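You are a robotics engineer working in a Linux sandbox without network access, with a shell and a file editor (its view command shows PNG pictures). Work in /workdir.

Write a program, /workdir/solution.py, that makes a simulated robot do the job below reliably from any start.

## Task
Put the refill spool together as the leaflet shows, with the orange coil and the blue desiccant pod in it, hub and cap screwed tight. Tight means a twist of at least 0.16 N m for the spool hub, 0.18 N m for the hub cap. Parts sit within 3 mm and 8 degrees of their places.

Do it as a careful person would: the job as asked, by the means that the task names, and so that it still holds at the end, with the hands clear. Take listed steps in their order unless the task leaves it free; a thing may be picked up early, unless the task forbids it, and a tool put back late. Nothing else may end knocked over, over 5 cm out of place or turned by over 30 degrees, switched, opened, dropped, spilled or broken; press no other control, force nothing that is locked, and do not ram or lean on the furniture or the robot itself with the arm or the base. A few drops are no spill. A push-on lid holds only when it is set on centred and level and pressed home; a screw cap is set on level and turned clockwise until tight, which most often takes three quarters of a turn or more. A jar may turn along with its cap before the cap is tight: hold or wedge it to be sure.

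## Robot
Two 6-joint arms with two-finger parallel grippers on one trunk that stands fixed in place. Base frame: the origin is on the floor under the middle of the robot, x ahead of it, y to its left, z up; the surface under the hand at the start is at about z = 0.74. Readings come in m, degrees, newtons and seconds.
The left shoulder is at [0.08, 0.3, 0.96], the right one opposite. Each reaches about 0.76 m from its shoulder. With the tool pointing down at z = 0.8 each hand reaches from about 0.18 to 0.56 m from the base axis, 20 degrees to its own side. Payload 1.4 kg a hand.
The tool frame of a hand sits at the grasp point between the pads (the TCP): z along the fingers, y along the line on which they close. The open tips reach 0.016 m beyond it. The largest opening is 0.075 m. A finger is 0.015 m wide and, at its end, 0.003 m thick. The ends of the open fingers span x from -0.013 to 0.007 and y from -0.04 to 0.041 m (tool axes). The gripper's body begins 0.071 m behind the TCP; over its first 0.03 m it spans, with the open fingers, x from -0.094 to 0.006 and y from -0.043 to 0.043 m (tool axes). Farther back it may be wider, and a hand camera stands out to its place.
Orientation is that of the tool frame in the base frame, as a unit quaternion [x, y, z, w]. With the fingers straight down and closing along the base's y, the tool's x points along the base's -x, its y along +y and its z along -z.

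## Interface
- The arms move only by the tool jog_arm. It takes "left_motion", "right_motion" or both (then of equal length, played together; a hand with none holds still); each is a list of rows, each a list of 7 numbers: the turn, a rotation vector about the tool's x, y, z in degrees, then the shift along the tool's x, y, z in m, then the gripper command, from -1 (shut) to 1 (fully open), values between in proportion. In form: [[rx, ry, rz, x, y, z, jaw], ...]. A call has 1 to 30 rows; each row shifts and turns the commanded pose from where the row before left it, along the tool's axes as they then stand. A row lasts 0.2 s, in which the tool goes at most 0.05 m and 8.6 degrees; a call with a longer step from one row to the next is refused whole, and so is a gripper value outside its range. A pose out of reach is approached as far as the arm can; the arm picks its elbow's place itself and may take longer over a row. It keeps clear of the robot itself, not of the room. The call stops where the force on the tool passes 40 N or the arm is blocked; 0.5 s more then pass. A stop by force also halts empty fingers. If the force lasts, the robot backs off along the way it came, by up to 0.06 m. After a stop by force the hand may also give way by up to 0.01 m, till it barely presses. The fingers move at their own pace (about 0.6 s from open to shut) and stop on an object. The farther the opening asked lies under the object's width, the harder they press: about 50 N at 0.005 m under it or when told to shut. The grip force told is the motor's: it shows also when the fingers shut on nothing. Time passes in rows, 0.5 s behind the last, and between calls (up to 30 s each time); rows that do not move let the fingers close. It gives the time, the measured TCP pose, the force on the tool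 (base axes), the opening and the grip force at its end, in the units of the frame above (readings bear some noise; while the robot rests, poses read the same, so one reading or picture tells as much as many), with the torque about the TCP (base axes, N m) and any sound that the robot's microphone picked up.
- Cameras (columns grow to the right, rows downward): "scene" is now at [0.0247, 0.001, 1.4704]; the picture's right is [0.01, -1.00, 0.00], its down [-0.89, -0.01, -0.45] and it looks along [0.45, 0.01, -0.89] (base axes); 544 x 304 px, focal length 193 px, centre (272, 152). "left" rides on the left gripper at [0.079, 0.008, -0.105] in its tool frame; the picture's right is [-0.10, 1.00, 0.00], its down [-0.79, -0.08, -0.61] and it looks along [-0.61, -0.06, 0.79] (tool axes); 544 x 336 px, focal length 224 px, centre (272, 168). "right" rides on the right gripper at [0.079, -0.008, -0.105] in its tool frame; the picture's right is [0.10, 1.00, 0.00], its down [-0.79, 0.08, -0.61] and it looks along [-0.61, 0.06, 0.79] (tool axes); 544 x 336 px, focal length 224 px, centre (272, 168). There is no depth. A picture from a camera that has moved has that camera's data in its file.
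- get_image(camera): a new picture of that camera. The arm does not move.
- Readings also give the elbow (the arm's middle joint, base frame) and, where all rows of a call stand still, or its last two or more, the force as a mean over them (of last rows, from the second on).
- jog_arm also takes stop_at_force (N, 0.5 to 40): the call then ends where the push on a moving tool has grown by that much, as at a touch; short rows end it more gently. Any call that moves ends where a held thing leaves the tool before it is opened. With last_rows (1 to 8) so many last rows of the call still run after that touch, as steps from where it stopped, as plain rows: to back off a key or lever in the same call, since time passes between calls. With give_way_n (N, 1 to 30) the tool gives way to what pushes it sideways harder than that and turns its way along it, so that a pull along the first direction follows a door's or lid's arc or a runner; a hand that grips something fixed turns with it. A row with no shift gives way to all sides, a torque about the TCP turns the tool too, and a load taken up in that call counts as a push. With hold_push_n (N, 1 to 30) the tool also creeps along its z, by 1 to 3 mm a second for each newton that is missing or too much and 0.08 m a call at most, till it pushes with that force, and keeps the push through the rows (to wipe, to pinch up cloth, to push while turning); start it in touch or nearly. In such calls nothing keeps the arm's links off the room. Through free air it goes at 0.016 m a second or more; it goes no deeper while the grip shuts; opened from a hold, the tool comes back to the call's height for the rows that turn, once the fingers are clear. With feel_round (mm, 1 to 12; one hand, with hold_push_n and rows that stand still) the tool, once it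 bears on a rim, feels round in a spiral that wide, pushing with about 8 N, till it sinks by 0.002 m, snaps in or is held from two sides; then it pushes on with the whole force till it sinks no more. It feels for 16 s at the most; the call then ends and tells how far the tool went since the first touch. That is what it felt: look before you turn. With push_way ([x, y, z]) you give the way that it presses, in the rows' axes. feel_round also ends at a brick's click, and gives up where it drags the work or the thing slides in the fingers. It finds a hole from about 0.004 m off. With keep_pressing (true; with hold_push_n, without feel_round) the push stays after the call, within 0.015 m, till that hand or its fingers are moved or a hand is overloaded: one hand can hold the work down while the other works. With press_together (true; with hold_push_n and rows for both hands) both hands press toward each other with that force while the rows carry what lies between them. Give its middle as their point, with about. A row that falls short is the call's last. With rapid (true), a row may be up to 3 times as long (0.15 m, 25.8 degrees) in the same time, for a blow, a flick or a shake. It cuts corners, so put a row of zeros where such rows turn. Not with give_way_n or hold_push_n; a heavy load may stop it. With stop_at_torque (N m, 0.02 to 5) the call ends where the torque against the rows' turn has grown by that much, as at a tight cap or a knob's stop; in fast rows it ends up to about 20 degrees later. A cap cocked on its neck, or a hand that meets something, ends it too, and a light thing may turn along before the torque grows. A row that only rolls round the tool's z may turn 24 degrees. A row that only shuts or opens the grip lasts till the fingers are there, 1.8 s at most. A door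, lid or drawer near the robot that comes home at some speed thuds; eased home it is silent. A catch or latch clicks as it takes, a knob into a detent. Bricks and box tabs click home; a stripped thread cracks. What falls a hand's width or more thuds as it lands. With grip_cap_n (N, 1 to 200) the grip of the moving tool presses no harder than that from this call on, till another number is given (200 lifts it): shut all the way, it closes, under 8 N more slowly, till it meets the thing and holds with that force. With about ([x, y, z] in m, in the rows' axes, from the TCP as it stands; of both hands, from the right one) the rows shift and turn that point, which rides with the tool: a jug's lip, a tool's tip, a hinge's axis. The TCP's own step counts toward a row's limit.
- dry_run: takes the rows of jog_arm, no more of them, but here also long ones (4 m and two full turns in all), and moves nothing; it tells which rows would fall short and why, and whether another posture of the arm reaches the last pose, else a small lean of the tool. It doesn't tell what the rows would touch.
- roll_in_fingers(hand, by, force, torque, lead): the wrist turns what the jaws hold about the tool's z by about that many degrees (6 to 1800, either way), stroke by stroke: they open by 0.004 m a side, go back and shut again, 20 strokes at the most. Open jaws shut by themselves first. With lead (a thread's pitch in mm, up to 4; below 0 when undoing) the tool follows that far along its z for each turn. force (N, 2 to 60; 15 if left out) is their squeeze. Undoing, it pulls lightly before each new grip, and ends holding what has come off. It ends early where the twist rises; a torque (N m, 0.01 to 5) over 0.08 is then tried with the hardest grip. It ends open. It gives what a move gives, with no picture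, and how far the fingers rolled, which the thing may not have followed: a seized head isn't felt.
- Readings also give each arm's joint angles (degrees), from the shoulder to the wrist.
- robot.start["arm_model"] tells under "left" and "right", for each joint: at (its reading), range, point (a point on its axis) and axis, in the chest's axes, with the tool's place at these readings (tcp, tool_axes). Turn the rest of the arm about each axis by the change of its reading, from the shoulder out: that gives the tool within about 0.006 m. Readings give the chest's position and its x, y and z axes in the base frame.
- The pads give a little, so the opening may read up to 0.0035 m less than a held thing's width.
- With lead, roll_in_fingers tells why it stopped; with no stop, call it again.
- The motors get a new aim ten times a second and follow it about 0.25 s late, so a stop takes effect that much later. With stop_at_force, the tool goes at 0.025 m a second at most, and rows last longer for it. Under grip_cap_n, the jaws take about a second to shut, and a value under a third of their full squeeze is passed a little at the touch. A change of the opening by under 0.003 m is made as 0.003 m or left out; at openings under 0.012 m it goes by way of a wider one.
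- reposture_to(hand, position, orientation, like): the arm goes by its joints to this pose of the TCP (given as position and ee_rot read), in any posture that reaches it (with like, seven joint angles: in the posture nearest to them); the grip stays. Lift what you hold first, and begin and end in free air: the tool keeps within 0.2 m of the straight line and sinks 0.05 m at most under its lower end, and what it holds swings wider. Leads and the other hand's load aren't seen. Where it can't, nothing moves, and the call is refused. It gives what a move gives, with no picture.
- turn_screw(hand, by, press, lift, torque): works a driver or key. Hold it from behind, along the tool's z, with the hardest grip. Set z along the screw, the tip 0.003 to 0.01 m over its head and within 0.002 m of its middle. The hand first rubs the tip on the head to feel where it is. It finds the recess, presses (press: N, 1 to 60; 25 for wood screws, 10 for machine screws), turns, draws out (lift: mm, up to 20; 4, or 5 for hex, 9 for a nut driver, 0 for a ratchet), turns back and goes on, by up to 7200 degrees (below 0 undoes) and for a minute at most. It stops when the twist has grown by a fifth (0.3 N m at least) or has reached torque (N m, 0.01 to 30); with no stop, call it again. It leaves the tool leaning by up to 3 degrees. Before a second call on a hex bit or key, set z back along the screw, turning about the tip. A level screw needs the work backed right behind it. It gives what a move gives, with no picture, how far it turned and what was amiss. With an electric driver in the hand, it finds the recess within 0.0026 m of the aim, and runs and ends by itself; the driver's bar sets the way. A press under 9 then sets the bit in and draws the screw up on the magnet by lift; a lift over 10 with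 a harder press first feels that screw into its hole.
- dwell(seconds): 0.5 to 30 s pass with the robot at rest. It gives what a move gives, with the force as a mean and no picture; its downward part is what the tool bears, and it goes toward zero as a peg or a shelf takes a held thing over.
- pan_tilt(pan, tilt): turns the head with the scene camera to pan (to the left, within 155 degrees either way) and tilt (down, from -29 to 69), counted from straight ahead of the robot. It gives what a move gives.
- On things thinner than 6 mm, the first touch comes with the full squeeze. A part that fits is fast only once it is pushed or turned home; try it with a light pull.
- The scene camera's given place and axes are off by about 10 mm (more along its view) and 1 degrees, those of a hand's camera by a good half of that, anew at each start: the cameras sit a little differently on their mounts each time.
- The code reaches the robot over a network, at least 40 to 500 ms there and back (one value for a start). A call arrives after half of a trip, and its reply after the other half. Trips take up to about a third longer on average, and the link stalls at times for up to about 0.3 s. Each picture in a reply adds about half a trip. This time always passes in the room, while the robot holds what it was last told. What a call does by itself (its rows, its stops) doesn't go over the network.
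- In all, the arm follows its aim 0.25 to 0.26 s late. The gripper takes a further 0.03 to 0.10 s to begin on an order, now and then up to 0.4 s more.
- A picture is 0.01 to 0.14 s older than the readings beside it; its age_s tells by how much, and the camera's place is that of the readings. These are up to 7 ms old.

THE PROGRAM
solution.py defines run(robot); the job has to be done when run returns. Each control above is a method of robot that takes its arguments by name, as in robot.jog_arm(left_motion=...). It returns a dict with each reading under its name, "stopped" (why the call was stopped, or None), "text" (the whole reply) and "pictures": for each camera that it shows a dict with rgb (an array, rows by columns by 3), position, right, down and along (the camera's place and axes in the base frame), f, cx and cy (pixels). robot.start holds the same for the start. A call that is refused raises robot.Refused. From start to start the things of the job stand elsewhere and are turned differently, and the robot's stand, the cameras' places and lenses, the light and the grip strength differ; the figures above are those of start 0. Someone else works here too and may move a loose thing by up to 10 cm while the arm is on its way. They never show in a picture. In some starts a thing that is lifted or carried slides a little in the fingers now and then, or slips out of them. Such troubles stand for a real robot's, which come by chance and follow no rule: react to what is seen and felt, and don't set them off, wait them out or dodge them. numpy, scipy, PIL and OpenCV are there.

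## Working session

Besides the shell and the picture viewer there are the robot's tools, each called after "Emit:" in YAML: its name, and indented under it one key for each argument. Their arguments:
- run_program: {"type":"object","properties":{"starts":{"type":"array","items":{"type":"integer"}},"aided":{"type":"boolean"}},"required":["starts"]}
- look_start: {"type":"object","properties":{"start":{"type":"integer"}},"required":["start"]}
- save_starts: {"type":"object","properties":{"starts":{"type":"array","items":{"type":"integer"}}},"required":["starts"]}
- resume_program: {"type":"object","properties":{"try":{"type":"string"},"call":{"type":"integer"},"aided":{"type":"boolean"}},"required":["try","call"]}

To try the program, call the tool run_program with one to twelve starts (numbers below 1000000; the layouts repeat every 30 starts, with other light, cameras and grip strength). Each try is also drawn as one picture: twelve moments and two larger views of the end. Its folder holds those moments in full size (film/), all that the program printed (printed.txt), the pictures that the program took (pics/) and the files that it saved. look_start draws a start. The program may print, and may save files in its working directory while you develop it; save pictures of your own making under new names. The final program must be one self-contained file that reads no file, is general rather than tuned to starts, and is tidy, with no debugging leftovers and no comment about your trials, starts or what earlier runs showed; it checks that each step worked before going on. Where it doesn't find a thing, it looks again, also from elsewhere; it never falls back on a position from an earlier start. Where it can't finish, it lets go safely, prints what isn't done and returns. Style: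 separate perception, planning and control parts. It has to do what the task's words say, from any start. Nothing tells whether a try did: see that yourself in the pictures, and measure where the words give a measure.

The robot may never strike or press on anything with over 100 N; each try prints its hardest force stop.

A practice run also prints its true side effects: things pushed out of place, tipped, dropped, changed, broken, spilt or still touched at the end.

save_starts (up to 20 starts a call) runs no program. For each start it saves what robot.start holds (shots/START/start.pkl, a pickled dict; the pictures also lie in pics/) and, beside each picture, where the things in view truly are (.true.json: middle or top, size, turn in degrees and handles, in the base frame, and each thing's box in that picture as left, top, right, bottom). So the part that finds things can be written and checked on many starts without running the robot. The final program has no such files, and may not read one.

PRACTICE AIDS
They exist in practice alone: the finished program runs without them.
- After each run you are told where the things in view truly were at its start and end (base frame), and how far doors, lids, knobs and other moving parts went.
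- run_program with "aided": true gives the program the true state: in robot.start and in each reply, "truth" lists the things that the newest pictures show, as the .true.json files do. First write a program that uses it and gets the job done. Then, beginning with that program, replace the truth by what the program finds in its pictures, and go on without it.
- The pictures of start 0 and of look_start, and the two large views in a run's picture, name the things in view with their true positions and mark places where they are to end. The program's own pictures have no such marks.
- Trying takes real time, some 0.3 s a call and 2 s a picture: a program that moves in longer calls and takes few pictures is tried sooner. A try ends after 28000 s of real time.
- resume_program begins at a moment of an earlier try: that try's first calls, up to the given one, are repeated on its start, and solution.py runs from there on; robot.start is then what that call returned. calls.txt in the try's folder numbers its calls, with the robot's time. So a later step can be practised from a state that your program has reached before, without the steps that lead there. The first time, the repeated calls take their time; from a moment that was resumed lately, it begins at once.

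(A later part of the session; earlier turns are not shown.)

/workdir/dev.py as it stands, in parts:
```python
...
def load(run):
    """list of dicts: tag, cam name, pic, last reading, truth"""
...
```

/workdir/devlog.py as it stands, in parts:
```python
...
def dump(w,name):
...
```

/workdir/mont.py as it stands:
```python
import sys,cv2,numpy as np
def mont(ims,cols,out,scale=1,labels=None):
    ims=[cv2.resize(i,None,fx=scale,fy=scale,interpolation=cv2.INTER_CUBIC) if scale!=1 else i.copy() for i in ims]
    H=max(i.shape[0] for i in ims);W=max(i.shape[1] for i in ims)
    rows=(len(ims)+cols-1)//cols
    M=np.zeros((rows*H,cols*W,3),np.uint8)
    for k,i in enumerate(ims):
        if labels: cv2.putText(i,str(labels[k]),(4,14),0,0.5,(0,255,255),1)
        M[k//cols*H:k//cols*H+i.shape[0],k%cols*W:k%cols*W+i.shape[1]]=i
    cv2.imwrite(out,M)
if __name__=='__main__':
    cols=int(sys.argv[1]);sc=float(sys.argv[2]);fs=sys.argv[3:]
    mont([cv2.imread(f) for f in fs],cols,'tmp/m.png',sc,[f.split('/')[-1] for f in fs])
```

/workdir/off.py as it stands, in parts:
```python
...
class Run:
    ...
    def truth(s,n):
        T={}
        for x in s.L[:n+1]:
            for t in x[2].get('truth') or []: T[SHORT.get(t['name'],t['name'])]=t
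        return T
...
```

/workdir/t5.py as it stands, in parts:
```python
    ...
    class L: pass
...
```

```bash
cd /workdir && cat t20.py; sed -n 40,60p runs/041_start40/out.txt | cut -c1-220; cat > t30.py <<'E'
from off import *
d=sys.argv[1];R=Run(d,'coil');L=R.L
for n in range(int(sys.argv[2]),int(sys.argv[3])+1):
    T=R.truth(n);name,kw,r=L[n]
    if name!='jog_arm': print(n,name);continue
    s='right' if 'right_motion' in kw else 'left'
    h,c=T[sys.argv[4]],T['coil']
    print(n,len(kw[s+'_motion']),'rel',(np.array(h['centre'])-c['centre'])*1000,'tilt',h['tilt'],'coil',c['centre'],'base',T['base']['centre'],'F',r[s+'_contact_force'],{k:v for k,v in h.items() if k not in('centre','name','size','box','tilt')})
E
python3 t30.py 041_start40 150 176 hub | cut -c1-250
```

```text
import glob,re,sys,numpy as np
np.set_printoptions(precision=1,suppress=True)
rows=[]
for d in sorted(glob.glob('runs/'+sys.argv[1])):
    hold=None;seen={}
    for l in open(d+'/out.txt'):
        w=l.split()
        if len(w)<4: continue
        m=re.search(r'\[([^\]]*)\] at \[(.*?)\] err \[(.*?)\]',l)
        if w[2]=='hold' and m: hold=float(m[3].split()[2]);n=w[0]; seen={} if w[3]!='flange' else seen
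        if w[2]=='sight' and m and float(re.search(r' s(\d\S+)',l)[1])>.62 and w[3] in('base','coil','flange','hub'): seen[w[3]]=float(m[1].split()[2])
        if w[2]=='hook':
            dz=float(l.split('depth')[1].strip(' []\n').split()[2])
            rows.append((w[3],d[9:],hold,dict(seen),dz))
for r in sorted(rows,key=lambda r:r[0]): print(r[0],r[1],'held err',r[2],r[3],'depth',r[4],'true depth %.1f'%(r[4]+r[2]))
140 261s sight hub s0.94 n140 [ 4.8 -0.4 -2.7  0.3  0.6] at [435.1 159.4 764.3] err [ 4. -2. -3.] tilt 0
142 264s sight hub s0.87 n132 [-0.1  1.   1.6  0.3  0.2] at [435.2 160.3 765.9] err [ 4. -1. -1.] tilt 0
145 269s grip hub [-0.07  0.09  0.51] 0.0391 60.3
147 271s hold hub  s0.87 n98 [ 0.3 -0.2  0.6  0.7  0.1] at [437.6 158.9 797. ] err [ 4. -2. -1.] tilt 1
150 275s hold hub  s0.70 n80 [-1.  -0.4  0.7 -0.4  0.2] at [434.7 -12.6 820.6] err [ 3. -2.  1.] tilt 1
150 275s sight base s0.96 n53 [ 0.3 -0.2  1.5  0.   0. ] at [437.4 -12.6 750. ] err [ 2. -2.  2.] tilt 0
150 275s sight coil s0.99 n104 [ 0.2  0.6  2.5  0.2 -0.1] at [437.3 -11.9 763.2] err [ 2. -1.  2.] tilt 0
163 303s hook hub 1 [ 0.4  -1.42  0.82] [-1.15 -0.04 -2.09] depth [-5.51  0.1   0.83]
167 308s hold hub  s0.77 n88 [-0.   0.  -0.   0.1  0.1] at [439.4 -11.1 822.1] err [ 1. -3.  1.] tilt 1
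167 308s sight base s0.92 n46 [-1.3 -1.4  1.3  0.   0. ] at [436.2 -14.  749.8] err [ 1. -3.  2.] tilt 0
167 308s sight coil s0.98 n99 [-1.2 -1.4  2.4  0.1 -0.1] at [436.1 -13.3 763.1] err [ 1. -2.  2.] tilt 0
176 331s hook hub -1 [-0.53  0.06  1.14] [-1.11  0.77 -2.21] depth [-1.47  5.5   1.23]
180 336s hold hub  s0.77 n87 [-0.9 -0.1  0.  -0.1  1.4] at [433.6 -15.  820.4] err [ 4. -1.  1.] tilt 1
180 336s sight base s0.92 n48 [ 2.2  2.4  1.4  0.  -0. ] at [438.3 -11.7 749.9] err [ 3. -1.  2.] tilt 0
180 336s sight coil s0.99 n101 [ 2.1  2.3  2.5  0.2 -0.2] at [438.2 -11.  763.2] err [3. 0. 2.] tilt 0
186 355s hook hub 1 [-0.77 -0.21 -0.04] [-0.07  0.43 -0.36] depth [-3.89 -0.6   0.78]
190 360s hold hub  s0.78 n88 [-0.1  0.1 -0.   0.1  0.2] at [440.1  -9.9 822.1] err [ 2. -3.  1.] tilt 1
190 360s sight base s0.94 n48 [-1.9 -2.2  1.6  0.   0. ] at [436.5 -13.8 750.1] err [ 1. -3.  2.] tilt 0
190 360s sight coil s0.98 n99 [-1.8 -2.1  2.4  0.1 -0.2] at [436.4 -13.1 763.1] err [ 0. -2.  2.] tilt 0
200 385s hook hub -1 [-0.56 -0.65 -0.94] [-0.93  0.85 -2.35] depth [-0.58  4.85  1.14]
201 387s TROUBLE the hub does not go in
150 get_image
151 17 rel [ 2.  2. 58.] tilt 15 coil [0.435, -0.011, 0.761] base [0.435, -0.011, 0.748] F [-2.1, 1.5, -0.5] {'yaw': 146.0, 'foot_top_z': [0.788, 0.85]}
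152 4 rel [ 1.  3. 54.] tilt 15 coil [0.435, -0.011, 0.761] base [0.435, -0.011, 0.748] F [-1.1, -0.2, 1.0] {'yaw': 146.0, 'foot_top_z': [0.783, 0.846]}
153 4 rel [ 1.  3. 53.] tilt 15 coil [0.435, -0.011, 0.761] base [0.435, -0.011, 0.748] F [1.4, -0.7, 0.2] {'yaw': 146.0, 'foot_top_z': [0.782, 0.845]}
154 4 rel [ 1.  2. 53.] tilt 15 coil [0.435, -0.011, 0.761] base [0.435, -0.011, 0.748] F [1.7, -1.2, 0.4] {'yaw': 146.0, 'foot_top_z': [0.782, 0.845]}
155 4 rel [-1.  3. 50.] tilt 15 coil [0.435, -0.011, 0.761] base [0.435, -0.011, 0.748] F [-1.7, 0.7, -1.5] {'yaw': 146.0, 'foot_top_z': [0.78, 0.843]}
156 4 rel [-1.  4. 50.] tilt 15 coil [0.435, -0.011, 0.761] base [0.435, -0.011, 0.748] F [-4.3, 2.7, -1.7] {'yaw': 146.0, 'foot_top_z': [0.78, 0.843]}
157 4 rel [ 0.  4. 50.] tilt 15 coil [0.435, -0.011, 0.761] base [0.435, -0.011, 0.748] F [-2.7, 1.0, -0.7] {'yaw': 146.0, 'foot_top_z': [0.78, 0.843]}
158 7 rel [ 1.  2. 48.] tilt 15 coil [0.435, -0.011, 0.761] base [0.435, -0.011, 0.748] F [-3.2, 1.8, -0.7] {'yaw': 146.0, 'foot_top_z': [0.778, 0.841]}
159 4 rel [ 1.  2. 48.] tilt 15 coil [0.435, -0.011, 0.761] base [0.435, -0.011, 0.748] F [2.3, -1.0, -0.8] {'yaw': 146.0, 'foot_top_z': [0.778, 0.841]}
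160 4 rel [ 1.  2. 48.] tilt 15 coil [0.435, -0.011, 0.761] base [0.435, -0.011, 0.748] F [-1.1, 0.3, 0.2] {'yaw': 146.0, 'foot_top_z': [0.778, 0.841]}
161 12 rel [10. 10. 48.] tilt 15 coil [0.435, -0.011, 0.761] base [0.435, -0.011, 0.748] F [-3.2, 1.4, -0.8] {'yaw': 147.0, 'foot_top_z': [0.778, 0.841]}
162 24 rel [ 5.  2. 44.] tilt 2 coil [0.435, -0.011, 0.761] base [0.435, -0.011, 0.748] F [1.8, -1.8, 3.1] {'yaw': 146.0, 'foot_top_z': [0.778, 0.833]}
163 11 rel [ 5.  2. 44.] tilt 2 coil [0.435, -0.011, 0.761] base [0.435, -0.011, 0.748] F [-0.4, -0.3, 3.7] {'yaw': 146.0, 'foot_top_z': [0.777, 0.833]}
164 9 rel [ 6.  2. 58.] tilt 2 coil [0.435, -0.011, 0.761] base [0.435, -0.011, 0.748] F [-0.8, 0.5, -1.6] {'yaw': 146.0, 'foot_top_z': [0.792, 0.847]}
165 reposture_to
166 8 rel [ 3.  3. 60.] tilt 1 coil [0.435, -0.011, 0.761] base [0.435, -0.011, 0.748] F [1.9, -1.2, 0.3] {'yaw': 146.0, 'foot_top_z': [0.794, 0.849]}
167 get_image
168 17 rel [-3. -3. 58.] tilt 15 coil [0.435, -0.011, 0.761] base [0.435, -0.011, 0.748] F [-1.6, 1.7, 0.1] {'yaw': 146.0, 'foot_top_z': [0.787, 0.851]}
169 4 rel [-2. -4. 56.] tilt 15 coil [0.435, -0.011, 0.761] base [0.435, -0.011, 0.748] F [-1.6, 1.8, 0.3] {'yaw': 146.0, 'foot_top_z': [0.785, 0.849]}
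170 4 rel [-3. -2. 50.] tilt 15 coil [0.435, -0.011, 0.761] base [0.435, -0.011, 0.748] F [-2.2, 2.3, -0.2] {'yaw': 146.0, 'foot_top_z': [0.779, 0.843]}
171 7 rel [-2. -3. 48.] tilt 15 coil [0.435, -0.011, 0.761] base [0.435, -0.011, 0.748] F [1.7, -2.2, -0.6] {'yaw': 146.0, 'foot_top_z': [0.777, 0.841]}
172 4 rel [-2. -3. 48.] tilt 15 coil [0.435, -0.011, 0.761] base [0.435, -0.011, 0.748] F [2.0, -1.8, 0.4] {'yaw': 146.0, 'foot_top_z': [0.777, 0.841]}
173 4 rel [-2. -3. 48.] tilt 15 coil [0.435, -0.011, 0.761] base [0.435, -0.011, 0.748] F [0.5, 0.6, -0.9] {'yaw': 146.0, 'foot_top_z': [0.777, 0.841]}
174 12 rel [ -7. -12.  48.] tilt 15 coil [0.435, -0.011, 0.761] base [0.435, -0.011, 0.748] F [0.9, -0.4, 1.2] {'yaw': 146.0, 'foot_top_z': [0.777, 0.842]}
175 24 rel [-2. -6. 45.] tilt 2 coil [0.435, -0.011, 0.761] base [0.435, -0.011, 0.748] F [-0.3, 0.1, 2.7] {'yaw': 146.0, 'foot_top_z': [0.778, 0.833]}
176 11 rel [-1. -6. 44.] tilt 1 coil [0.435, -0.011, 0.761] base [0.435, -0.011, 0.748] F [0.8, -1.6, 4.1] {'yaw': 146.0, 'foot_top_z': [0.778, 0.833]}
```

```bash
cd /workdir && cat > t31.py <<'E'
import glob,pickle,sys,re,numpy as np
np.set_printoptions(precision=1,suppress=True)
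SHORT={'spool base':'base','filament coil':'coil','desiccant pod':'pod','top flange':'flange','spool hub':'hub','hub cap':'cap'}
RAD={'hub':.0203,'pod':.014,'flange':.0208,'cap':.0205};H={'hub':.054,'pod':.05,'flange':.012,'cap':.021};RIM={'hub':.778,'pod':.802,'flange':.802,'cap':.802}
rows=[]
for pat in sys.argv[1:]:
  for d in sorted(glob.glob('runs/'+pat)):
    try: L=pickle.load(open(d+'/log.pkl','rb'))
    except Exception: continue
    for l in open(d+'/out.txt'):
        w=l.split()
        if len(w)>3 and w[2]=='hook':
            n=int(w[0]);name=w[3];dz=float(l.split('depth')[1].strip(' []\n').split()[2])
            def T(k):
                t={}
                for x in L[:k+1]:
                    for y in x[2].get('truth') or []: t[SHORT.get(y['name'],y['name'])]=y
                return t
            a,b=T(n-3),T(n-2)
            if name not in a: continue
            def low(t):
                p=t[name];ti=np.radians(p['tilt']);return (p['centre'][2]-H[name]/2*np.cos(ti)-RAD[name]*np.sin(ti)-RIM[name])*-1000
            ref='coil' if name=='hub' else 'hub'
            p0=np.array(a[name]['centre'])-a[ref]['centre'];p1=np.array(b[name]['centre'])-b[ref]['centre']
            s='right' if 'right_motion' in L[n][1] else 'left'
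            from scipy.spatial.transform import Rotation
            x=Rotation.from_quat(L[n][2][s+'_ee_rot']).as_matrix()[:2,0];x/=np.linalg.norm(x)
            rows.append((name,dz>4,round(low(a),1),round(low(b),1),round(p0[:2]@x*1000,1),round(p1[:2]@x*1000,1),d[5:],n))
    del L
pickle.dump(rows,open('tmp/hooks.pkl','wb'))
for name in RAD:
    r=[x for x in rows if x[0]==name]
    print(name,len(r),'ok',sum(x[1] for x in r))
    print('  ok  dips',sorted(float(x[2]) for x in r if x[1]))
    print('  ok  lateral',sorted(float(x[4]) for x in r if x[1]))
    for x in r:
        if not x[1]: print('  bad',*x[2:])
E
ulimit -v 3000000; timeout 550 python3 t31.py '039*' '040*' '041*' | cut -c1-330
```

```text
hub 45 ok 30
  ok  dips [0.3, 0.3, 1.3, 1.3, 1.3, 1.3, 1.3, 1.3, 1.3, 2.1, 2.3, 2.3, 2.3, 2.3, 2.3, 2.3, 2.3, 2.3, 2.3, 2.3, 2.3, 2.3, 3.3, 3.3, 3.3, 3.3, 3.3, 3.3, 3.3, 3.3]
  ok  lateral [-3.2, -1.3, -1.0, -1.0, -0.8, -0.3, -0.2, 0.0, 0.0, 0.0, 0.1, 0.1, 0.2, 0.2, 0.2, 0.2, 0.2, 0.3, 0.5, 0.6, 0.7, 0.8, 0.9, 0.9, 1.3, 2.2, 2.3, 2.6, 2.9, 3.9]
  bad 3.1 -0.9 2.2 -0.9 039_start28 159
  bad 0.3 0.3 0.4 -0.4 040_start24 182
  bad 0.3 0.3 0.6 -0.6 041_start40 163
  bad 0.3 0.3 -0.6 -3.0 041_start40 176
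  bad 2.3 -0.7 2.0 2.3 041_start40 186
  bad 0.3 0.3 -0.5 -2.2 041_start40 200
  bad 1.3 0.3 2.0 0.8 041_start40 246
  bad 3.3 0.3 2.3 -1.5 041_start40 258
  bad 1.3 0.3 3.4 1.5 041_start40 273
  bad 1.3 0.3 -0.6 -2.3 041_start40 288
  bad 1.3 0.3 2.8 -0.6 041_start40 334
  bad 2.3 0.3 1.6 -1.5 041_start40 346
  bad 2.3 0.5 3.4 0.3 041_start40 358
  bad -0.7 -0.7 -0.5 -0.5 041_start49 210
  bad -0.7 0.3 -1.2 0.9 041_start49 224
pod 35 ok 30
  ok  dips [-0.5, -0.2, -0.2, 0.8, 0.8, 0.8, 1.6, 1.6, 1.8, 1.8, 1.9, 2.6, 2.8, 2.8, 2.8, 2.8, 2.8, 2.8, 2.9, 3.8, 3.8, 3.8, 3.8, 3.8, 4.8, 4.8, 4.8, 5.8, 5.8, 16.3]
  ok  lateral [-4.9, -4.4, -3.5, -3.4, -3.2, -3.0, -3.0, -2.8, -2.7, -2.7, -2.4, -2.3, -2.1, -1.9, -1.8, -1.5, -1.2, -0.8, -0.8, -0.8, -0.7, -0.5, -0.5, 0.6, 0.8, 1.7, 2.5, 5.4, 6.2, 42.8]
  bad -0.2 0.8 -3.8 -1.6 039_start23 303
  bad 2.8 2.9 -2.1 -1.4 040_start35 294
  bad 3.8 3.8 -2.2 -0.8 040_start35 310
  bad 0.6 0.6 -1.4 -1.6 041_start37 275
  bad -0.1 0.0 0.3 0.7 041_start37 292
flange 30 ok 29
  ok  dips [1.2, 1.2, 2.2, 2.2, 2.2, 2.2, 2.2, 2.2, 3.2, 3.2, 3.2, 3.2, 3.2, 3.2, 3.2, 3.2, 3.2, 3.2, 3.2, 4.2, 4.2, 4.2, 4.2, 4.2, 4.2, 5.2, 5.2, 6.2, 6.2]
  ok  lateral [-3.6, -3.3, -3.2, -2.0, -2.0, -1.7, -1.7, -1.5, -1.5, -1.3, -1.2, -1.1, -1.0, -0.9, -0.6, -0.5, -0.5, -0.4, -0.2, 0.0, 0.0, 0.1, 0.1, 0.2, 0.2, 0.2, 0.5, 0.6, 1.0]
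  bad 0.8 9.8 -0.6 1.4 041_start33 362
cap 30 ok 29
  ok  dips [1.4, 1.4, 1.4, 1.4, 2.1, 2.1, 2.1, 2.4, 2.4, 2.4, 2.4, 2.4, 2.4, 2.4, 2.4, 3.4, 3.4, 3.4, 3.4, 3.4, 3.4, 4.4, 4.4, 4.4, 4.4, 4.7, 5.1, 5.4, 5.4]
  ok  lateral [-3.7, -3.4, -3.1, -2.6, -2.4, -1.6, -1.5, -1.2, -1.1, -1.1, -1.1, -0.9, -0.8, -0.6, -0.6, -0.6, -0.5, -0.4, -0.4, -0.4, -0.3, 0.0, -0.0, 0.1, 0.5, 0.5, 0.6, 0.7, 2.1]
  bad -0.6 0.4 -3.9 -4.9 041_start37 379
```

```bash
cd /workdir && cat exp16.py; sed -n 75,330p src/c_see.py
```

```text
def run(robot):
    try:
        w=restore(robot,'/workdir/runs/041_start37/flange.pkl');w.turned=0
        w.done=list(SEATS)[:5];arm=w.arms['right']
        for s in SIDES: w.link.aims[s]=w.link.pose(s)
        arm.opening=0;arm.held='cap';arm.weight=0;w.poses.pop('cap')
        for s in SIDES: w.link.resync(s)
        w.move_stack((0.5163,-0.068))
        arm.hold=inverse(arm.pose())@spun_like(standing((0.5163,-0.068),TABLE+.056),hold_for('cap',15*DEG),arm.pose())@hold_for('cap',15*DEG)
        w.check_hold(arm);w.stack.append('cap')
        persist(lambda: w.add('cap'), lambda: w.recover('cap'), 3);note('DONE','cap',tr(*SHAPES));w.withdraw()
    except Exception: note(traceback.format_exc());print(traceback.format_exc())
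    finally: save()


def given_pose(picture):
    axes = np.column_stack([picture["right"], picture["down"], picture["along"]])
    return frame(Rotation.from_matrix(axes).as_matrix(), picture["position"])


def filled(mask):
    """A mask with each of its patches filled out to its convex hull."""
    hulls = np.zeros(mask.shape, np.uint8)
    for contour in cv2.findContours(mask.astype(np.uint8), cv2.RETR_EXTERNAL, cv2.CHAIN_APPROX_SIMPLE)[0]:
        cv2.fillConvexPoly(hulls, cv2.convexHull(contour), 1)
    return hulls > 0


class View:
    """A picture with its camera's pose, balanced so that the table is white."""

    def __init__(self, picture, pose, covered=()):
        rgb = np.asarray(picture["rgb"], np.float32)
        self.pose, self.focal = pose, picture["f"]
        self.centre = np.array([picture["cx"], picture["cy"]]) - 0.5
        self.size = np.array(rgb.shape[1::-1])
        hidden = np.zeros(rgb.shape[:2], np.uint8)
        for points in covered:
            cv2.fillConvexPoly(hidden, cv2.convexHull(self.pixels(points).round().astype(np.int32)), 1)
        self.clear = 1 - cv2.dilate(hidden, np.ones((7, 7), np.uint8))
        self.rgb = rgb / self._table_colour(rgb)
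        red, _, blue = np.moveaxis(cv2.GaussianBlur(self.rgb, (0, 0), 1.0), -1, 0)
        self.blueness = (blue - red) / (blue + red + 0.1)

    def _table_colour(self, rgb):
        grid = np.mgrid[0:self.size[0]:4, 0:self.size[1]:4].reshape(2, -1).T
        rays = self.rays(grid) @ self.pose[:3, :3].T
        spots = self.pose[:3, 3] + rays * (TABLE - self.pose[2, 3]) / np.minimum(rays[:, 2:], -1e-3)
        colours = rgb[grid[:, 1], grid[:, 0]]
        usable = (np.ptp(colours, axis=1) < 0.4 * colours.max(axis=1)) & self.shows(grid)
        near = usable & (abs(spots[:, 0] - 0.52) < 0.2) & (abs(spots[:, 1]) < 0.55)
        colours = colours[near if near.sum() > 300 else usable]
        brightness = colours.sum(axis=1)
        return np.median(colours[brightness >= np.percentile(brightness, 40)], axis=0)

    def pixels(self, points):
        """Where points given in the camera's frame show."""
        return self.focal * points[..., :2] / np.maximum(points[..., 2:], 1e-3) + self.centre

    def project(self, points):
        return self.pixels(carry(inverse(self.pose), points))

    def rays(self, pixels):
        return np.column_stack([(pixels - self.centre) / self.focal, np.ones(len(pixels))])

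    def shows(self, pixels, border=3):
        inside = ((pixels >= border) & (pixels < self.size - border)).all(axis=-1)
        index = np.clip(pixels.round(), 0, self.size - 1).astype(int)
        return inside & (self.clear[index[..., 1], index[..., 0]] > 0)

    @cached_property
    def layers(self):
        """What edges are sought in: the colours, their blueness and the pod without its windows."""
        return np.dstack([self.rgb, 2 * self.blueness, self.tones["pod"].astype(np.float32)])

    @cached_property
    def tones(self):
        """For the table and for each part, the pixels that have its colour."""
        red, green, blue = np.moveaxis(cv2.GaussianBlur(self.rgb, (0, 0), 0.8), -1, 0)
        blueness = self.blueness
        black = (np.maximum(red, blue) < 0.45) & (abs(blueness) < 0.15)
        lit, shaded = (blueness > 0.15) & (blue > green), (blueness > 0.1) & (blue > green) & (blue < 0.4)
        pod = filled(ndimage.binary_closing(ndimage.binary_propagation(lit, mask=lit | shaded), iterations=2))
        return {"base": black, "flange": black, "pod": pod,
                "coil": (green < 0.62 * red) & (blue < 0.45 * red) & (red > 0.35),
                "cap": (green > 0.65 * red) & (green < 1.05 * red) & (blue < 0.58 * green) & (red > 0.35),
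                "hub": (blueness > 0.025) & (blue > 0.25) & ~ndimage.binary_dilation(pod, iterations=4),
                "table": (blueness < 0.025) & (blueness > -0.07) & (green > 0.5)}


def sample(image, pixels):
    pixels = pixels.astype(np.float32)
    return cv2.remap(image, pixels[..., 0], pixels[..., 1], cv2.INTER_LINEAR, borderMode=cv2.BORDER_REPLICATE)


def find_edges(layers, pixels, normals, channels, reach):
    """Along each normal, where its own mix of layers drops most, and by how much.

    Colour is blurred more than brightness, so within a short reach any sharp change counts.
    """
    steps = np.arange(-reach - 3, reach + 3.01, 0.5)
    lines = pixels[:, None] + steps[:, None] * normals[:, None]
    across = normals[:, None, ::-1] * [-1, 1]
    profiles = sum(sample(layers, lines + k * across) for k in (-1, 0, 1)) / 3
    change = ndimage.gaussian_filter1d(profiles, 1.4 if reach <= 2 else 2.4, axis=1, order=1)
    if reach <= 2:
        drop = np.linalg.norm(change * ((channels != 0) & (np.arange(channels.shape[1]) < 4))[:, None], axis=2)
    else:
        drop = -np.einsum("nsc,nc->ns", change, channels)
    peaks = (drop >= np.roll(drop, 1, axis=1)) & (drop >= np.roll(drop, -1, axis=1)) & (abs(steps) <= reach)
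    score = np.where(peaks, drop * np.exp(-0.5 * (steps / reach) ** 2), -np.inf)
    rows, best = np.arange(len(pixels)), np.clip(score.argmax(axis=1), 5, len(steps) - 6)
    before, at, after = (drop[rows, best + k] for k in (-1, 0, 1))
    offsets = steps[best] + 0.25 * (before - after) / np.minimum(before - 2 * at + after, -1e-9)
    contrast = ((profiles[rows, best - 5] - profiles[rows, best + 5]) * channels).sum(axis=1)
    return np.where(peaks[rows, best], offsets, 0), contrast * peaks[rows, best]


def jacobian(function, x, step=1e-5):
    value = function(x)
    return value, np.column_stack([(function(x + step * e) - value) / step for e in np.eye(len(x))])


def robust_fit(residuals, x, spread, scale, rounds=3):
    """Gauss-Newton for pixel residuals with outliers, drawn to zero by the spread of x."""
    for _ in range(rounds):
        miss, slope = jacobian(residuals, x)
        weights = 1 / (scale ** 2 + miss ** 2)
        normal = slope.T @ (slope * weights[:, None]) + np.diag(spread ** -2.0)
        x = x - np.linalg.solve(normal, slope.T @ (weights * miss) + x / spread ** 2)
    return x


def finger_points(profile, gap, side):
    return (profile + [0, gap / 2, 0]) * [1, side, 1]


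def fit_mount(pictures, gap, nominal):
    """Where a hand's camera truly sits in the tool frame, from the fingers' outline."""
    view = View(pictures[0], frame())
    darkness = -np.percentile([np.max(p["rgb"], axis=2) for p in pictures], 70, axis=0).astype(np.float32)
    image = np.dstack([darkness / -np.percentile(darkness, 30)] * 3)
    shares = np.concatenate([i + (np.arange(n) + 0.5) / n for i, n in enumerate((10, 5, 3, 1, 8, 10))])
    edge, onward = (np.column_stack([np.interp(s, np.arange(7), c) for c in FINGER_EDGE.T])
                    for s in (shares, shares + 0.01))
    points, ahead = (np.vstack([finger_points(e, gap, side) for side in (-1, 1)]) for e in (edge, onward))

    def shown(x, which=points):
        return view.pixels(carry(inverse(nominal @ small_frame(x)), which))

    x, spread = np.zeros(6), np.array([0.006] * 3 + [0.6 * DEG] * 3)
    for reach in (30, 20, 12, 8, 4, 2.5, 2, 2):
        pixels = shown(x)
        normals = unit(shown(x, ahead) - pixels)[:, ::-1] * [1, -1] * np.repeat([-1, 1], len(edge))[:, None]
        offsets, contrast = find_edges(image, pixels, normals, np.full((len(points), 3), 1 / 3), reach)
        found, good = pixels + offsets[:, None] * normals, contrast > 0.15
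        x = robust_fit(lambda y: ((shown(y) - found) * normals).sum(axis=1)[good], x, spread, 0.2 * reach)
    if np.mean(good & (abs(offsets) < 0.7)) < 0.7:
        raise Trouble("the fingers do not show in their camera")
    return nominal @ small_frame(x)


def ring(radius, z):
    """Points on a circle about the z axis, and their tangents."""
    turns = about(2, np.linspace(0, 2 * np.pi, int(1500 * radius) + 30, endpoint=False))
    return turns @ (radius, 0, z), turns[:, :, 1]


def outline(shape, eye):
    """Points on a part's rims and flanks, with their tangents, in the part's own frame."""
    rims = [(radius, z) for radius, *ends in shape.steps for z in ends]
    if shape.bore > shape.height:
        rims += [(shape.bore, shape.steps[0][1]), (shape.bore, shape.steps[-1][2])]
    points, tangents = (list(lines) for lines in zip(*(ring(*rim) for rim in rims)))
    for radius, bottom, top in shape.steps:
        heights = np.arange(bottom + 0.002, top - 0.001, 0.002 / max(np.hypot(*unit(eye)[:2]), 0.2))
        for sign in (-1, 1):
            angle = np.arctan2(eye[1], eye[0]) + sign * np.arccos(min(1, radius / np.hypot(*eye[:2])))
            points.append(about(2, angle) @ (radius, 0, 0) + np.outer(heights, UP))
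            tangents.append(np.tile(UP, (len(heights), 1)))
    return np.vstack(points), np.vstack(tangents)


def depths(shape, eye, rays):
    """How far rays from the eye go before they meet a part, all in the part's own frame."""
    a, b, c = (rays[:, :2] ** 2).sum(axis=1) + 1e-12, rays[:, :2] @ eye[:2], eye[:2] @ eye[:2]
    walls = [(*step, -1) for step in shape.steps] + [(shape.bore, shape.steps[0][1], shape.steps[-1][2], 1)]
    nearest = np.full(len(rays), np.inf)
    for radius, bottom, top, side in walls:
        square = b * b - a * (c - radius ** 2)
        depth = (side * np.sqrt(np.maximum(square, 0)) - b) / a
        z = eye[2] + depth * rays[:, 2]
        nearest = np.where((square > 0) & (depth > 0) & (z >= bottom) & (z <= top), np.minimum(nearest, depth), nearest)
    for radius, *ends in shape.steps:
        for z in ends:
            depth = (z - eye[2]) / np.where(rays[:, 2] == 0, 1e-9, rays[:, 2])
            square = (a * depth + 2 * b) * depth + c
            hit = (depth > 0) & (square <= radius ** 2) & (square >= shape.bore ** 2)
            nearest = np.where(hit, np.minimum(nearest, depth), nearest)
    return nearest


def seen_depths(view, name, pose, pixels):
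    camera = inverse(pose) @ view.pose
    return depths(SHAPES[name], camera[:3, 3], view.rays(pixels) @ camera[:3, :3].T)


def contrast_channel(colour, behind):
    """The mix of a view's layers that drops by one from a colour to what lies behind it."""
    if {colour, behind} == {GREY, WHITE}:
        return np.array([-0.35, -0.35, -0.35, 8.0, 0]) * (1 if colour == GREY else -1)
    step, pod = np.subtract(colour, behind), 0.5 * ((colour == BLUE) - (behind == BLUE))
    mix = step if BLACK in (colour, behind) and not pod else step - step.mean()
    return np.append((1 - abs(pod)) * mix / max(mix @ step, 1e-9), (0, pod))


def mouth(shape, eye):
    """The rim of a part's bore at the end that faces the eye, with tangents; none if it is seen edge on."""
    z = shape.steps[-1][2] if eye[2] > 0 else shape.steps[0][1]
    points, tangents = ring(shape.bore, z)
    shown = np.full(len(points), not -0.5 < (eye[2] - np.clip(eye[2], 0, shape.height)) / np.hypot(*eye[:2]) < 0.5)
    return points[shown], np.sign(eye[2]) * tangents[shown]


def silhouette(view, name, pose, others):
    """A part's visible edges: own points, pixels, outward normals and colour channels.

    These are its outline and, for the hub, which is hard to tell from the table, its dark mouth.
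    """
    local, shape = inverse(view.pose) @ pose, SHAPES[name]
    eye = inverse(local)[:3, 3]
    lines = [outline(shape, eye)] + [mouth(shape, eye)] * (name == "hub")
    points, tangents = (np.vstack(part) for part in zip(*lines))
    dark = np.arange(len(points)) >= len(lines[0][0])
    spots = carry(local, points)
    pixels = view.pixels(spots)
    normals = unit(view.pixels(carry(local, points + 1e-4 * tangents)) - pixels + 1e-9)[:, ::-1] * [1, -1]
    ahead, astern = (np.isfinite(seen_depths(view, name, pose, pixels + k * normals)) for k in (0.15, -0.15))
    normals[ahead & ~dark] *= -1
    keep = ((ahead != astern) | dark) & (spots[:, 2] > 0.03) & view.shows(pixels)
    points, spots, pixels, normals, dark = (values[keep] for values in (points, spots, pixels, normals, dark))
    outside, inside = (np.array([np.full(len(points), 9.0)] + [seen_depths(view, *other, pixels + k * normals)
                                                               for other in others.items()]) for k in (1.5, -1.5))
    behind = [WHITE] + [SHAPES[other].colour for other in others] + [BLACK]
    channels = np.array([contrast_channel(shape.colour, b) for b in behind])[np.where(dark, -1, outside.argmin(axis=0))]
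    keep = (np.minimum(inside, outside).min(axis=0) > spots[:, 2] - 0.003) & channels.any(axis=1)
    return points[keep], pixels[keep], normals[keep], channels[keep]


def trace(view, name, guess, spread, others, reaches=NEAR):
    """Fit a part's outline to a picture, starting from a guess that may be off by spread."""
    others = {other: pose for other, pose in others.items() if other != name}
    x, eye = np.zeros(5), inverse(view.pose)
    for reach in reaches:
        points, pixels, normals, channels = silhouette(view, name, nudged(guess, x), others)
        if len(points) < 12:
            return None
        offsets, contrast = find_edges(view.layers, pixels, normals, channels, reach)
        found, good = pixels + offsets[:, None] * normals, contrast > 0.25
        if good.sum() < 10:
            return None

        def residuals(pose):
            return ((view.pixels(carry(eye @ pose, points)) - found) * normals).sum(axis=1)[good]

        x = robust_fit(lambda y: residuals(nudged(guess, y)), x, np.asarray(spread), 0.3 * reach, 2)
    pose = nudged(guess, x)
    miss, slope = jacobian(lambda y: residuals(nudged(pose, y)), np.zeros(5))
    table = np.linalg.qr(np.column_stack([slope, miss]) / np.hypot(0.7, 1.5 * miss)[:, None], mode="r")
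```

```bash
cd /workdir && sed -n 330,570p src/c_see.py
```

```text
    table = np.linalg.qr(np.column_stack([slope, miss]) / np.hypot(0.7, 1.5 * miss)[:, None], mode="r")
    count = int((abs(miss) < 1).sum())
    return Sighting(name, view, pose, count / len(points), count, table[:5, :5], table[:5, 5])


def softened(sighting, shift, tilt):
    """The same sighting, trusted only as far as its camera's pose is known."""
    lever = (inverse(sighting.pose) @ sighting.view.pose)[:3, 3]
    wobble = np.zeros((5, 6))
    wobble[:3, :3] = shift * np.eye(3)
    wobble[:3, 3:] = tilt * np.cross(np.eye(3), lever)
    wobble[3:, 3:5] = tilt * np.eye(2)
    noise = sighting.slope @ wobble
    whitener = np.linalg.inv(np.linalg.cholesky(np.eye(5) + noise @ noise.T))
    return sighting._replace(slope=whitener @ sighting.slope, miss=whitener @ sighting.miss)


def misfit(sighting, pose):
    return sighting.slope @ offset_between(sighting.pose, pose) + sighting.miss


class Chart:
    """A map of the table top from the head camera: where parts may be, and what else stands there."""

    CELL, DEPTH, WIDTH = 0.004, 0.74, 1.24
    X, Y = np.mgrid[0.1:0.95:CELL, -0.68:0.68:CELL]

    def __init__(self, view, poses):
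        light = cv2.GaussianBlur(view.rgb.mean(axis=2), (0, 0), 1.0)
        plain = view.tones["table"] & (np.hypot(*np.gradient(light)) < 0.022)
        plain = ndimage.binary_opening(self.flatten(view, plain, TABLE)[0] > 0.5, self.disc(0.02))
        among_parts = abs(self.X - np.median([pose[0, 3] for pose in poses.values()])) < 0.03
        bare = ndimage.binary_propagation(plain & among_parts & (abs(self.Y) < 0.5), mask=plain)
        if not bare.any():
            raise Trouble("the table does not show")
        top = self.hull(bare)
        pixels = view.project(np.dstack([self.X, self.Y, np.full(self.X.shape, TABLE)])).reshape(-1, 2)
        parts = np.any([np.isfinite(seen_depths(view, *item, pixels)) for item in poses.items()], axis=0)
        parts = ndimage.binary_dilation(parts.reshape(self.X.shape), self.disc(0.025))
        labels, _ = ndimage.label(ndimage.binary_opening(top & ~bare & ~parts, self.disc(0.03)))
        things = np.zeros(top.shape, bool)
        for label in np.unique(labels[(self.X > 0.8) & (labels > 0)]):
            things |= self.hull(labels == label)
        self.field = (ndimage.binary_dilation(top, self.disc(0.04)) & ~ndimage.binary_erosion(things, self.disc(0.02))
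                      & (self.X < self.DEPTH) & (abs(self.Y) < self.WIDTH / 2))
        self.room = self.CELL * ndimage.distance_transform_edt(np.pad(top & ~things, 1))[1:-1, 1:-1]
        self.clearance = self.CELL * (ndimage.distance_transform_edt(~things) - ndimage.distance_transform_edt(things))

    @classmethod
    def disc(cls, radius):
        reach = int(radius / cls.CELL)
        return np.hypot(*np.mgrid[-reach:reach + 1, -reach:reach + 1]) * cls.CELL <= radius

    @classmethod
    def around(cls, place, radius):
        return np.hypot(cls.X - place[0], cls.Y - place[1]) < radius

    @staticmethod
    def hull(layer):
        cells = np.argwhere(layer)[:, ::-1].astype(np.int32)
        return cv2.fillConvexPoly(np.zeros(layer.shape, np.uint8), cv2.convexHull(cells), 1) > 0

    @classmethod
    def flatten(cls, view, image, z):
        """A picture laid on a level plane, and where the camera sees that plane."""
        pixels = view.project(np.dstack([cls.X, cls.Y, np.full(cls.X.shape, z)])).clip(-10, 5000)
        shown = view.shows(pixels, 1).astype(np.float32)
        return sample(image.astype(np.float32), pixels) * shown, shown

    @classmethod
    def at(cls, layer, points):
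        index = ((np.asarray(points)[..., :2] - (cls.X[0, 0], cls.Y[0, 0])) / cls.CELL).round().astype(int)
        index = np.clip(index, 0, np.array(cls.X.shape) - 1)
        return layer[index[..., 0], index[..., 1]]


def blobs(view, name, field, level=TABLE, count=2):
    """The likeliest places of a part on the table, by its colour and size."""
    shape, radius = SHAPES[name], max(radius_of(name), 0.018)
    z = level + min(shape.height / 2, 0.022) * (shape.colour != BLACK)
    (tone, shown), (table, _) = (Chart.flatten(view, view.tones[key], z) for key in (name, "table"))

    def share(layer, inner, outer):
        kernel = Chart.disc(outer).astype(np.float32)
        kernel -= np.pad(Chart.disc(inner), int(outer / Chart.CELL) - int(inner / Chart.CELL))
        sums = [cv2.filter2D(a, -1, kernel / kernel.sum(), borderType=cv2.BORDER_CONSTANT) for a in (layer, shown)]
        return sums[0] / np.maximum(sums[1], 0.3)

    wide, ring = radius > 0.05, (radius + 0.008, radius + 0.022)
    score = share(tone, 0.026 * wide, radius) - 0.6 * share(tone, *ring) - 0.4 * (1 - share(table, *ring))
    if wide:
        score -= 0.4 * abs(share(tone, 0, 0.013) - (shape.bore == 0))
    score *= field
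    places = []
    while len(places) < count and score.max() > 0.35:
        best = np.unravel_index(score.argmax(), score.shape)
        place, value = np.array([Chart.X[best], Chart.Y[best]]), float(score[best])
        score[Chart.around(place, radius + 0.015)] = 0
        if name == "pod":
            seed, near = ((tone > 0.5) & Chart.around(place, distance) for distance in (0.01, 0.07))
            patch = ndimage.binary_propagation(seed, mask=near)
            place = np.array([Chart.X[patch].mean(), Chart.Y[patch].mean()]) if patch.any() else place
        places.append((place, value))
    return places


def survey(view, names, field):
    """Rough places of parts in a wide view; no two of them get the same spot."""
    options = sorted(((score, name, place) for name in names for place, score in blobs(view, name, field)),
                     key=lambda option: -option[0])
    places = {}
    for score, name, place in options:
        taken = any(np.linalg.norm(place - spot) < max(radius_of(name), radius_of(other), 0.025)
                    for other, spot in places.items())
        if score > 0.45 and name not in places and not taken:
            places[name] = place
    return places


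def spread_on_table(pose, slack=0.015, depth=0.002, tilt=0.5 * DEG):
    """How far the pose of a part that rests on the table may be off."""
    if abs(pose[2, 2]) > 0.7:
        return np.array([slack, slack, depth, tilt, tilt])
    return np.array([depth, slack, slack, 20 * DEG, tilt])


def search(view, name, field, others, depth=0.002, tilt=0.5 * DEG, level=TABLE):
    """Find a part anywhere on a level in a picture, standing, tipped or on its side."""
    best = None
    for place, score in blobs(view, name, field, level):
        guesses = [standing(place, level)]
        if name in ROLLERS:
            guesses += [raised(lying(name, place, yaw), level - TABLE) for yaw in np.arange(0, 180, 30) * DEG]
        if tilt > 5 * DEG:
            guesses += [guesses[0] @ frame(about(2, yaw) @ about(0, 2 * tilt)) for yaw in np.arange(0, 360, 60) * DEG]
        for guess in guesses:
            reach = np.clip(0.012 * view.focal / np.linalg.norm(guess[:3, 3] - view.pose[:3, 3]), 3, 16)
            sighting = trace(view, name, guess, spread_on_table(guess, 0.015, depth, tilt), others,
                             (reach, reach, 0.3 * reach + 2, 3, 2, 2))
            if sighting and sighting.support > 0.5:
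                merit = score + sighting.support
                if best is None or merit > best[0]:
                    best = merit, sighting


def is_clear(sighting, support=0.7, count=25):
    return sighting is not None and sighting.support >= support and sighting.count >= count


def lowest_point(name, pose):
    return middle_of(name, pose)[2] - (SHAPES[name].height / 2 * abs(pose[2, 2]) + radius_of(name) * np.sin(tilt_of(pose)))


def is_propped(name, pose):
    """Whether a part rests on something else than the bare table."""
    return abs(np.sin(2 * tilt_of(pose))) > 0.1 or lowest_point(name, pose) > TABLE + 0.006


def search_all(view, name, field, others):
    """Find a loose part on the table, or else propped up on other parts."""
    flat = search(view, name, field, others)
    if is_clear(flat, 0.85):
        return flat
    crowded = np.any([Chart.around(middle_of(other, pose), extent_of(name) + extent_of(other))
                      for other, pose in others.items() if other != name], axis=0)
    propped = [search(view, name, field & crowded, others, 0.012, 10 * DEG, TABLE + height) for height in (0.012, 0.04)]
    propped = [sighting for sighting in propped if is_clear(sighting, 0.1 + flat.support if flat else 0.7)
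               and -0.006 < lowest_point(name, sighting.pose) - TABLE < 0.075]
    return max(propped, key=lambda sighting: sighting.support, default=flat)


def overlap(view, name, pose, others):
    """How well the patch of a part's colour covers what would show of it at a pose, from 0 to 1."""
    pixels = view.project(middle_of(name, pose)[None]).round() + np.mgrid[-70:71, -70:71].reshape(2, -1).T
    pixels = pixels[view.shows(pixels)]
    hidden = np.min([seen_depths(view, *other, pixels) for other in others.items()], axis=0)
    expected = seen_depths(view, name, pose, pixels) < hidden
    seen = view.tones[name][pixels[:, 1].astype(int), pixels[:, 0].astype(int)]
    return (expected & seen).sum() / max((expected | seen).sum(), 50)


def flank_profile(view, image, name, pose, heights):
    """The mean of a picture along the rings of a part's flank at these heights."""
    eye = (inverse(pose) @ view.pose)[:3, 3]
    turns = about(2, np.arctan2(eye[1], eye[0]) + np.linspace(-50, 50, 21) * DEG)
    points = (turns @ (0.98 * radius_of(name), 0, 0))[:, None] + np.outer(heights, UP)
    pixels = view.project(carry(pose, points.reshape(-1, 3))).reshape(len(turns), -1, 2)
    shown = view.shows(pixels).all(axis=1)
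    return sample(image, pixels)[shown].mean(axis=0) if shown.sum() > 5 else None


def top_mark(view, name, pose):
    """How plainly the top of a pose looks like the part's top, or None if it is out of view.

    The hub's neck has thread lines, and the pod's windows keep farther from its top.
    """
    if name == "pod":
        profile = flank_profile(view, view.blueness, name, pose, SHAPES[name].height - np.arange(0.008, 0.012, 0.0005))
        return None if profile is None else np.exp(20 * profile.mean())
    light = np.log(view.rgb.mean(axis=2) + 0.05)
    profile = flank_profile(view, light, name, pose, SHAPES[name].height - np.arange(0.002, 0.014, 0.00025))
    return None if profile is None else (profile - ndimage.gaussian_filter1d(profile, 4, mode="nearest"))[5:-3].std()


def calibrate(models, shots, places):
    """Fit the arms' errors and the parts' places to sightings: (side, joints, mount, sighting)."""
    sides, names = list(models), list(places)
    shots = [(*shot[:3], softened(shot[3], 0.0005, 0.15 * DEG)) for shot in shots]
    spread = np.concatenate([ArmModel.SPREAD] * len(sides) + [np.full(2 * len(names), 0.03)])
    middle = np.concatenate([np.zeros(18 * len(sides))] + [places[name] for name in names])

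    def unpack(x):
        errors, spots = np.split(middle + x * spread, [18 * len(sides)])
        return ({side: ArmModel(models[side].kinematics, e) for side, e in zip(sides, errors.reshape(-1, 18))},
                dict(zip(names, spots.reshape(-1, 2))))

    def residuals(x):
        fitted, spots = unpack(x)
        return np.concatenate([
            misfit(s, s.view.pose @ inverse(fitted[side].forward(q) @ mount) @ standing(spots[s.name]))
            for side, q, mount, s in shots])

    x = np.concatenate([models[side].errors for side in sides] + [places[name] for name in names])
    x = (x - middle) / spread
    for tolerance in (30, 10, 4, 3):
        miss, slope = jacobian(residuals, x, 1e-4)
        weights = np.repeat(1 / (1 + (miss.reshape(-1, 5) ** 2).sum(axis=1) / tolerance ** 2), 5)
        x -= np.linalg.solve(slope.T @ (slope * weights[:, None]) + np.eye(len(x)), slope.T @ (weights * miss) + x)
    return (*unpack(x), np.linalg.norm(residuals(x).reshape(-1, 5), axis=1))


def hand_view(picture, tool, mount, gap):
    """The view of a hand's camera, with the gripper masked out."""
    profile = np.vstack([FINGER_EDGE, FINGER_ROOT])
    covered = [finger_points(profile, gap, side) for side in (-1, 1)] + [GRIPPER_FRONT]
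    return View(picture, tool @ mount, [carry(inverse(mount), points) for points in covered])
```

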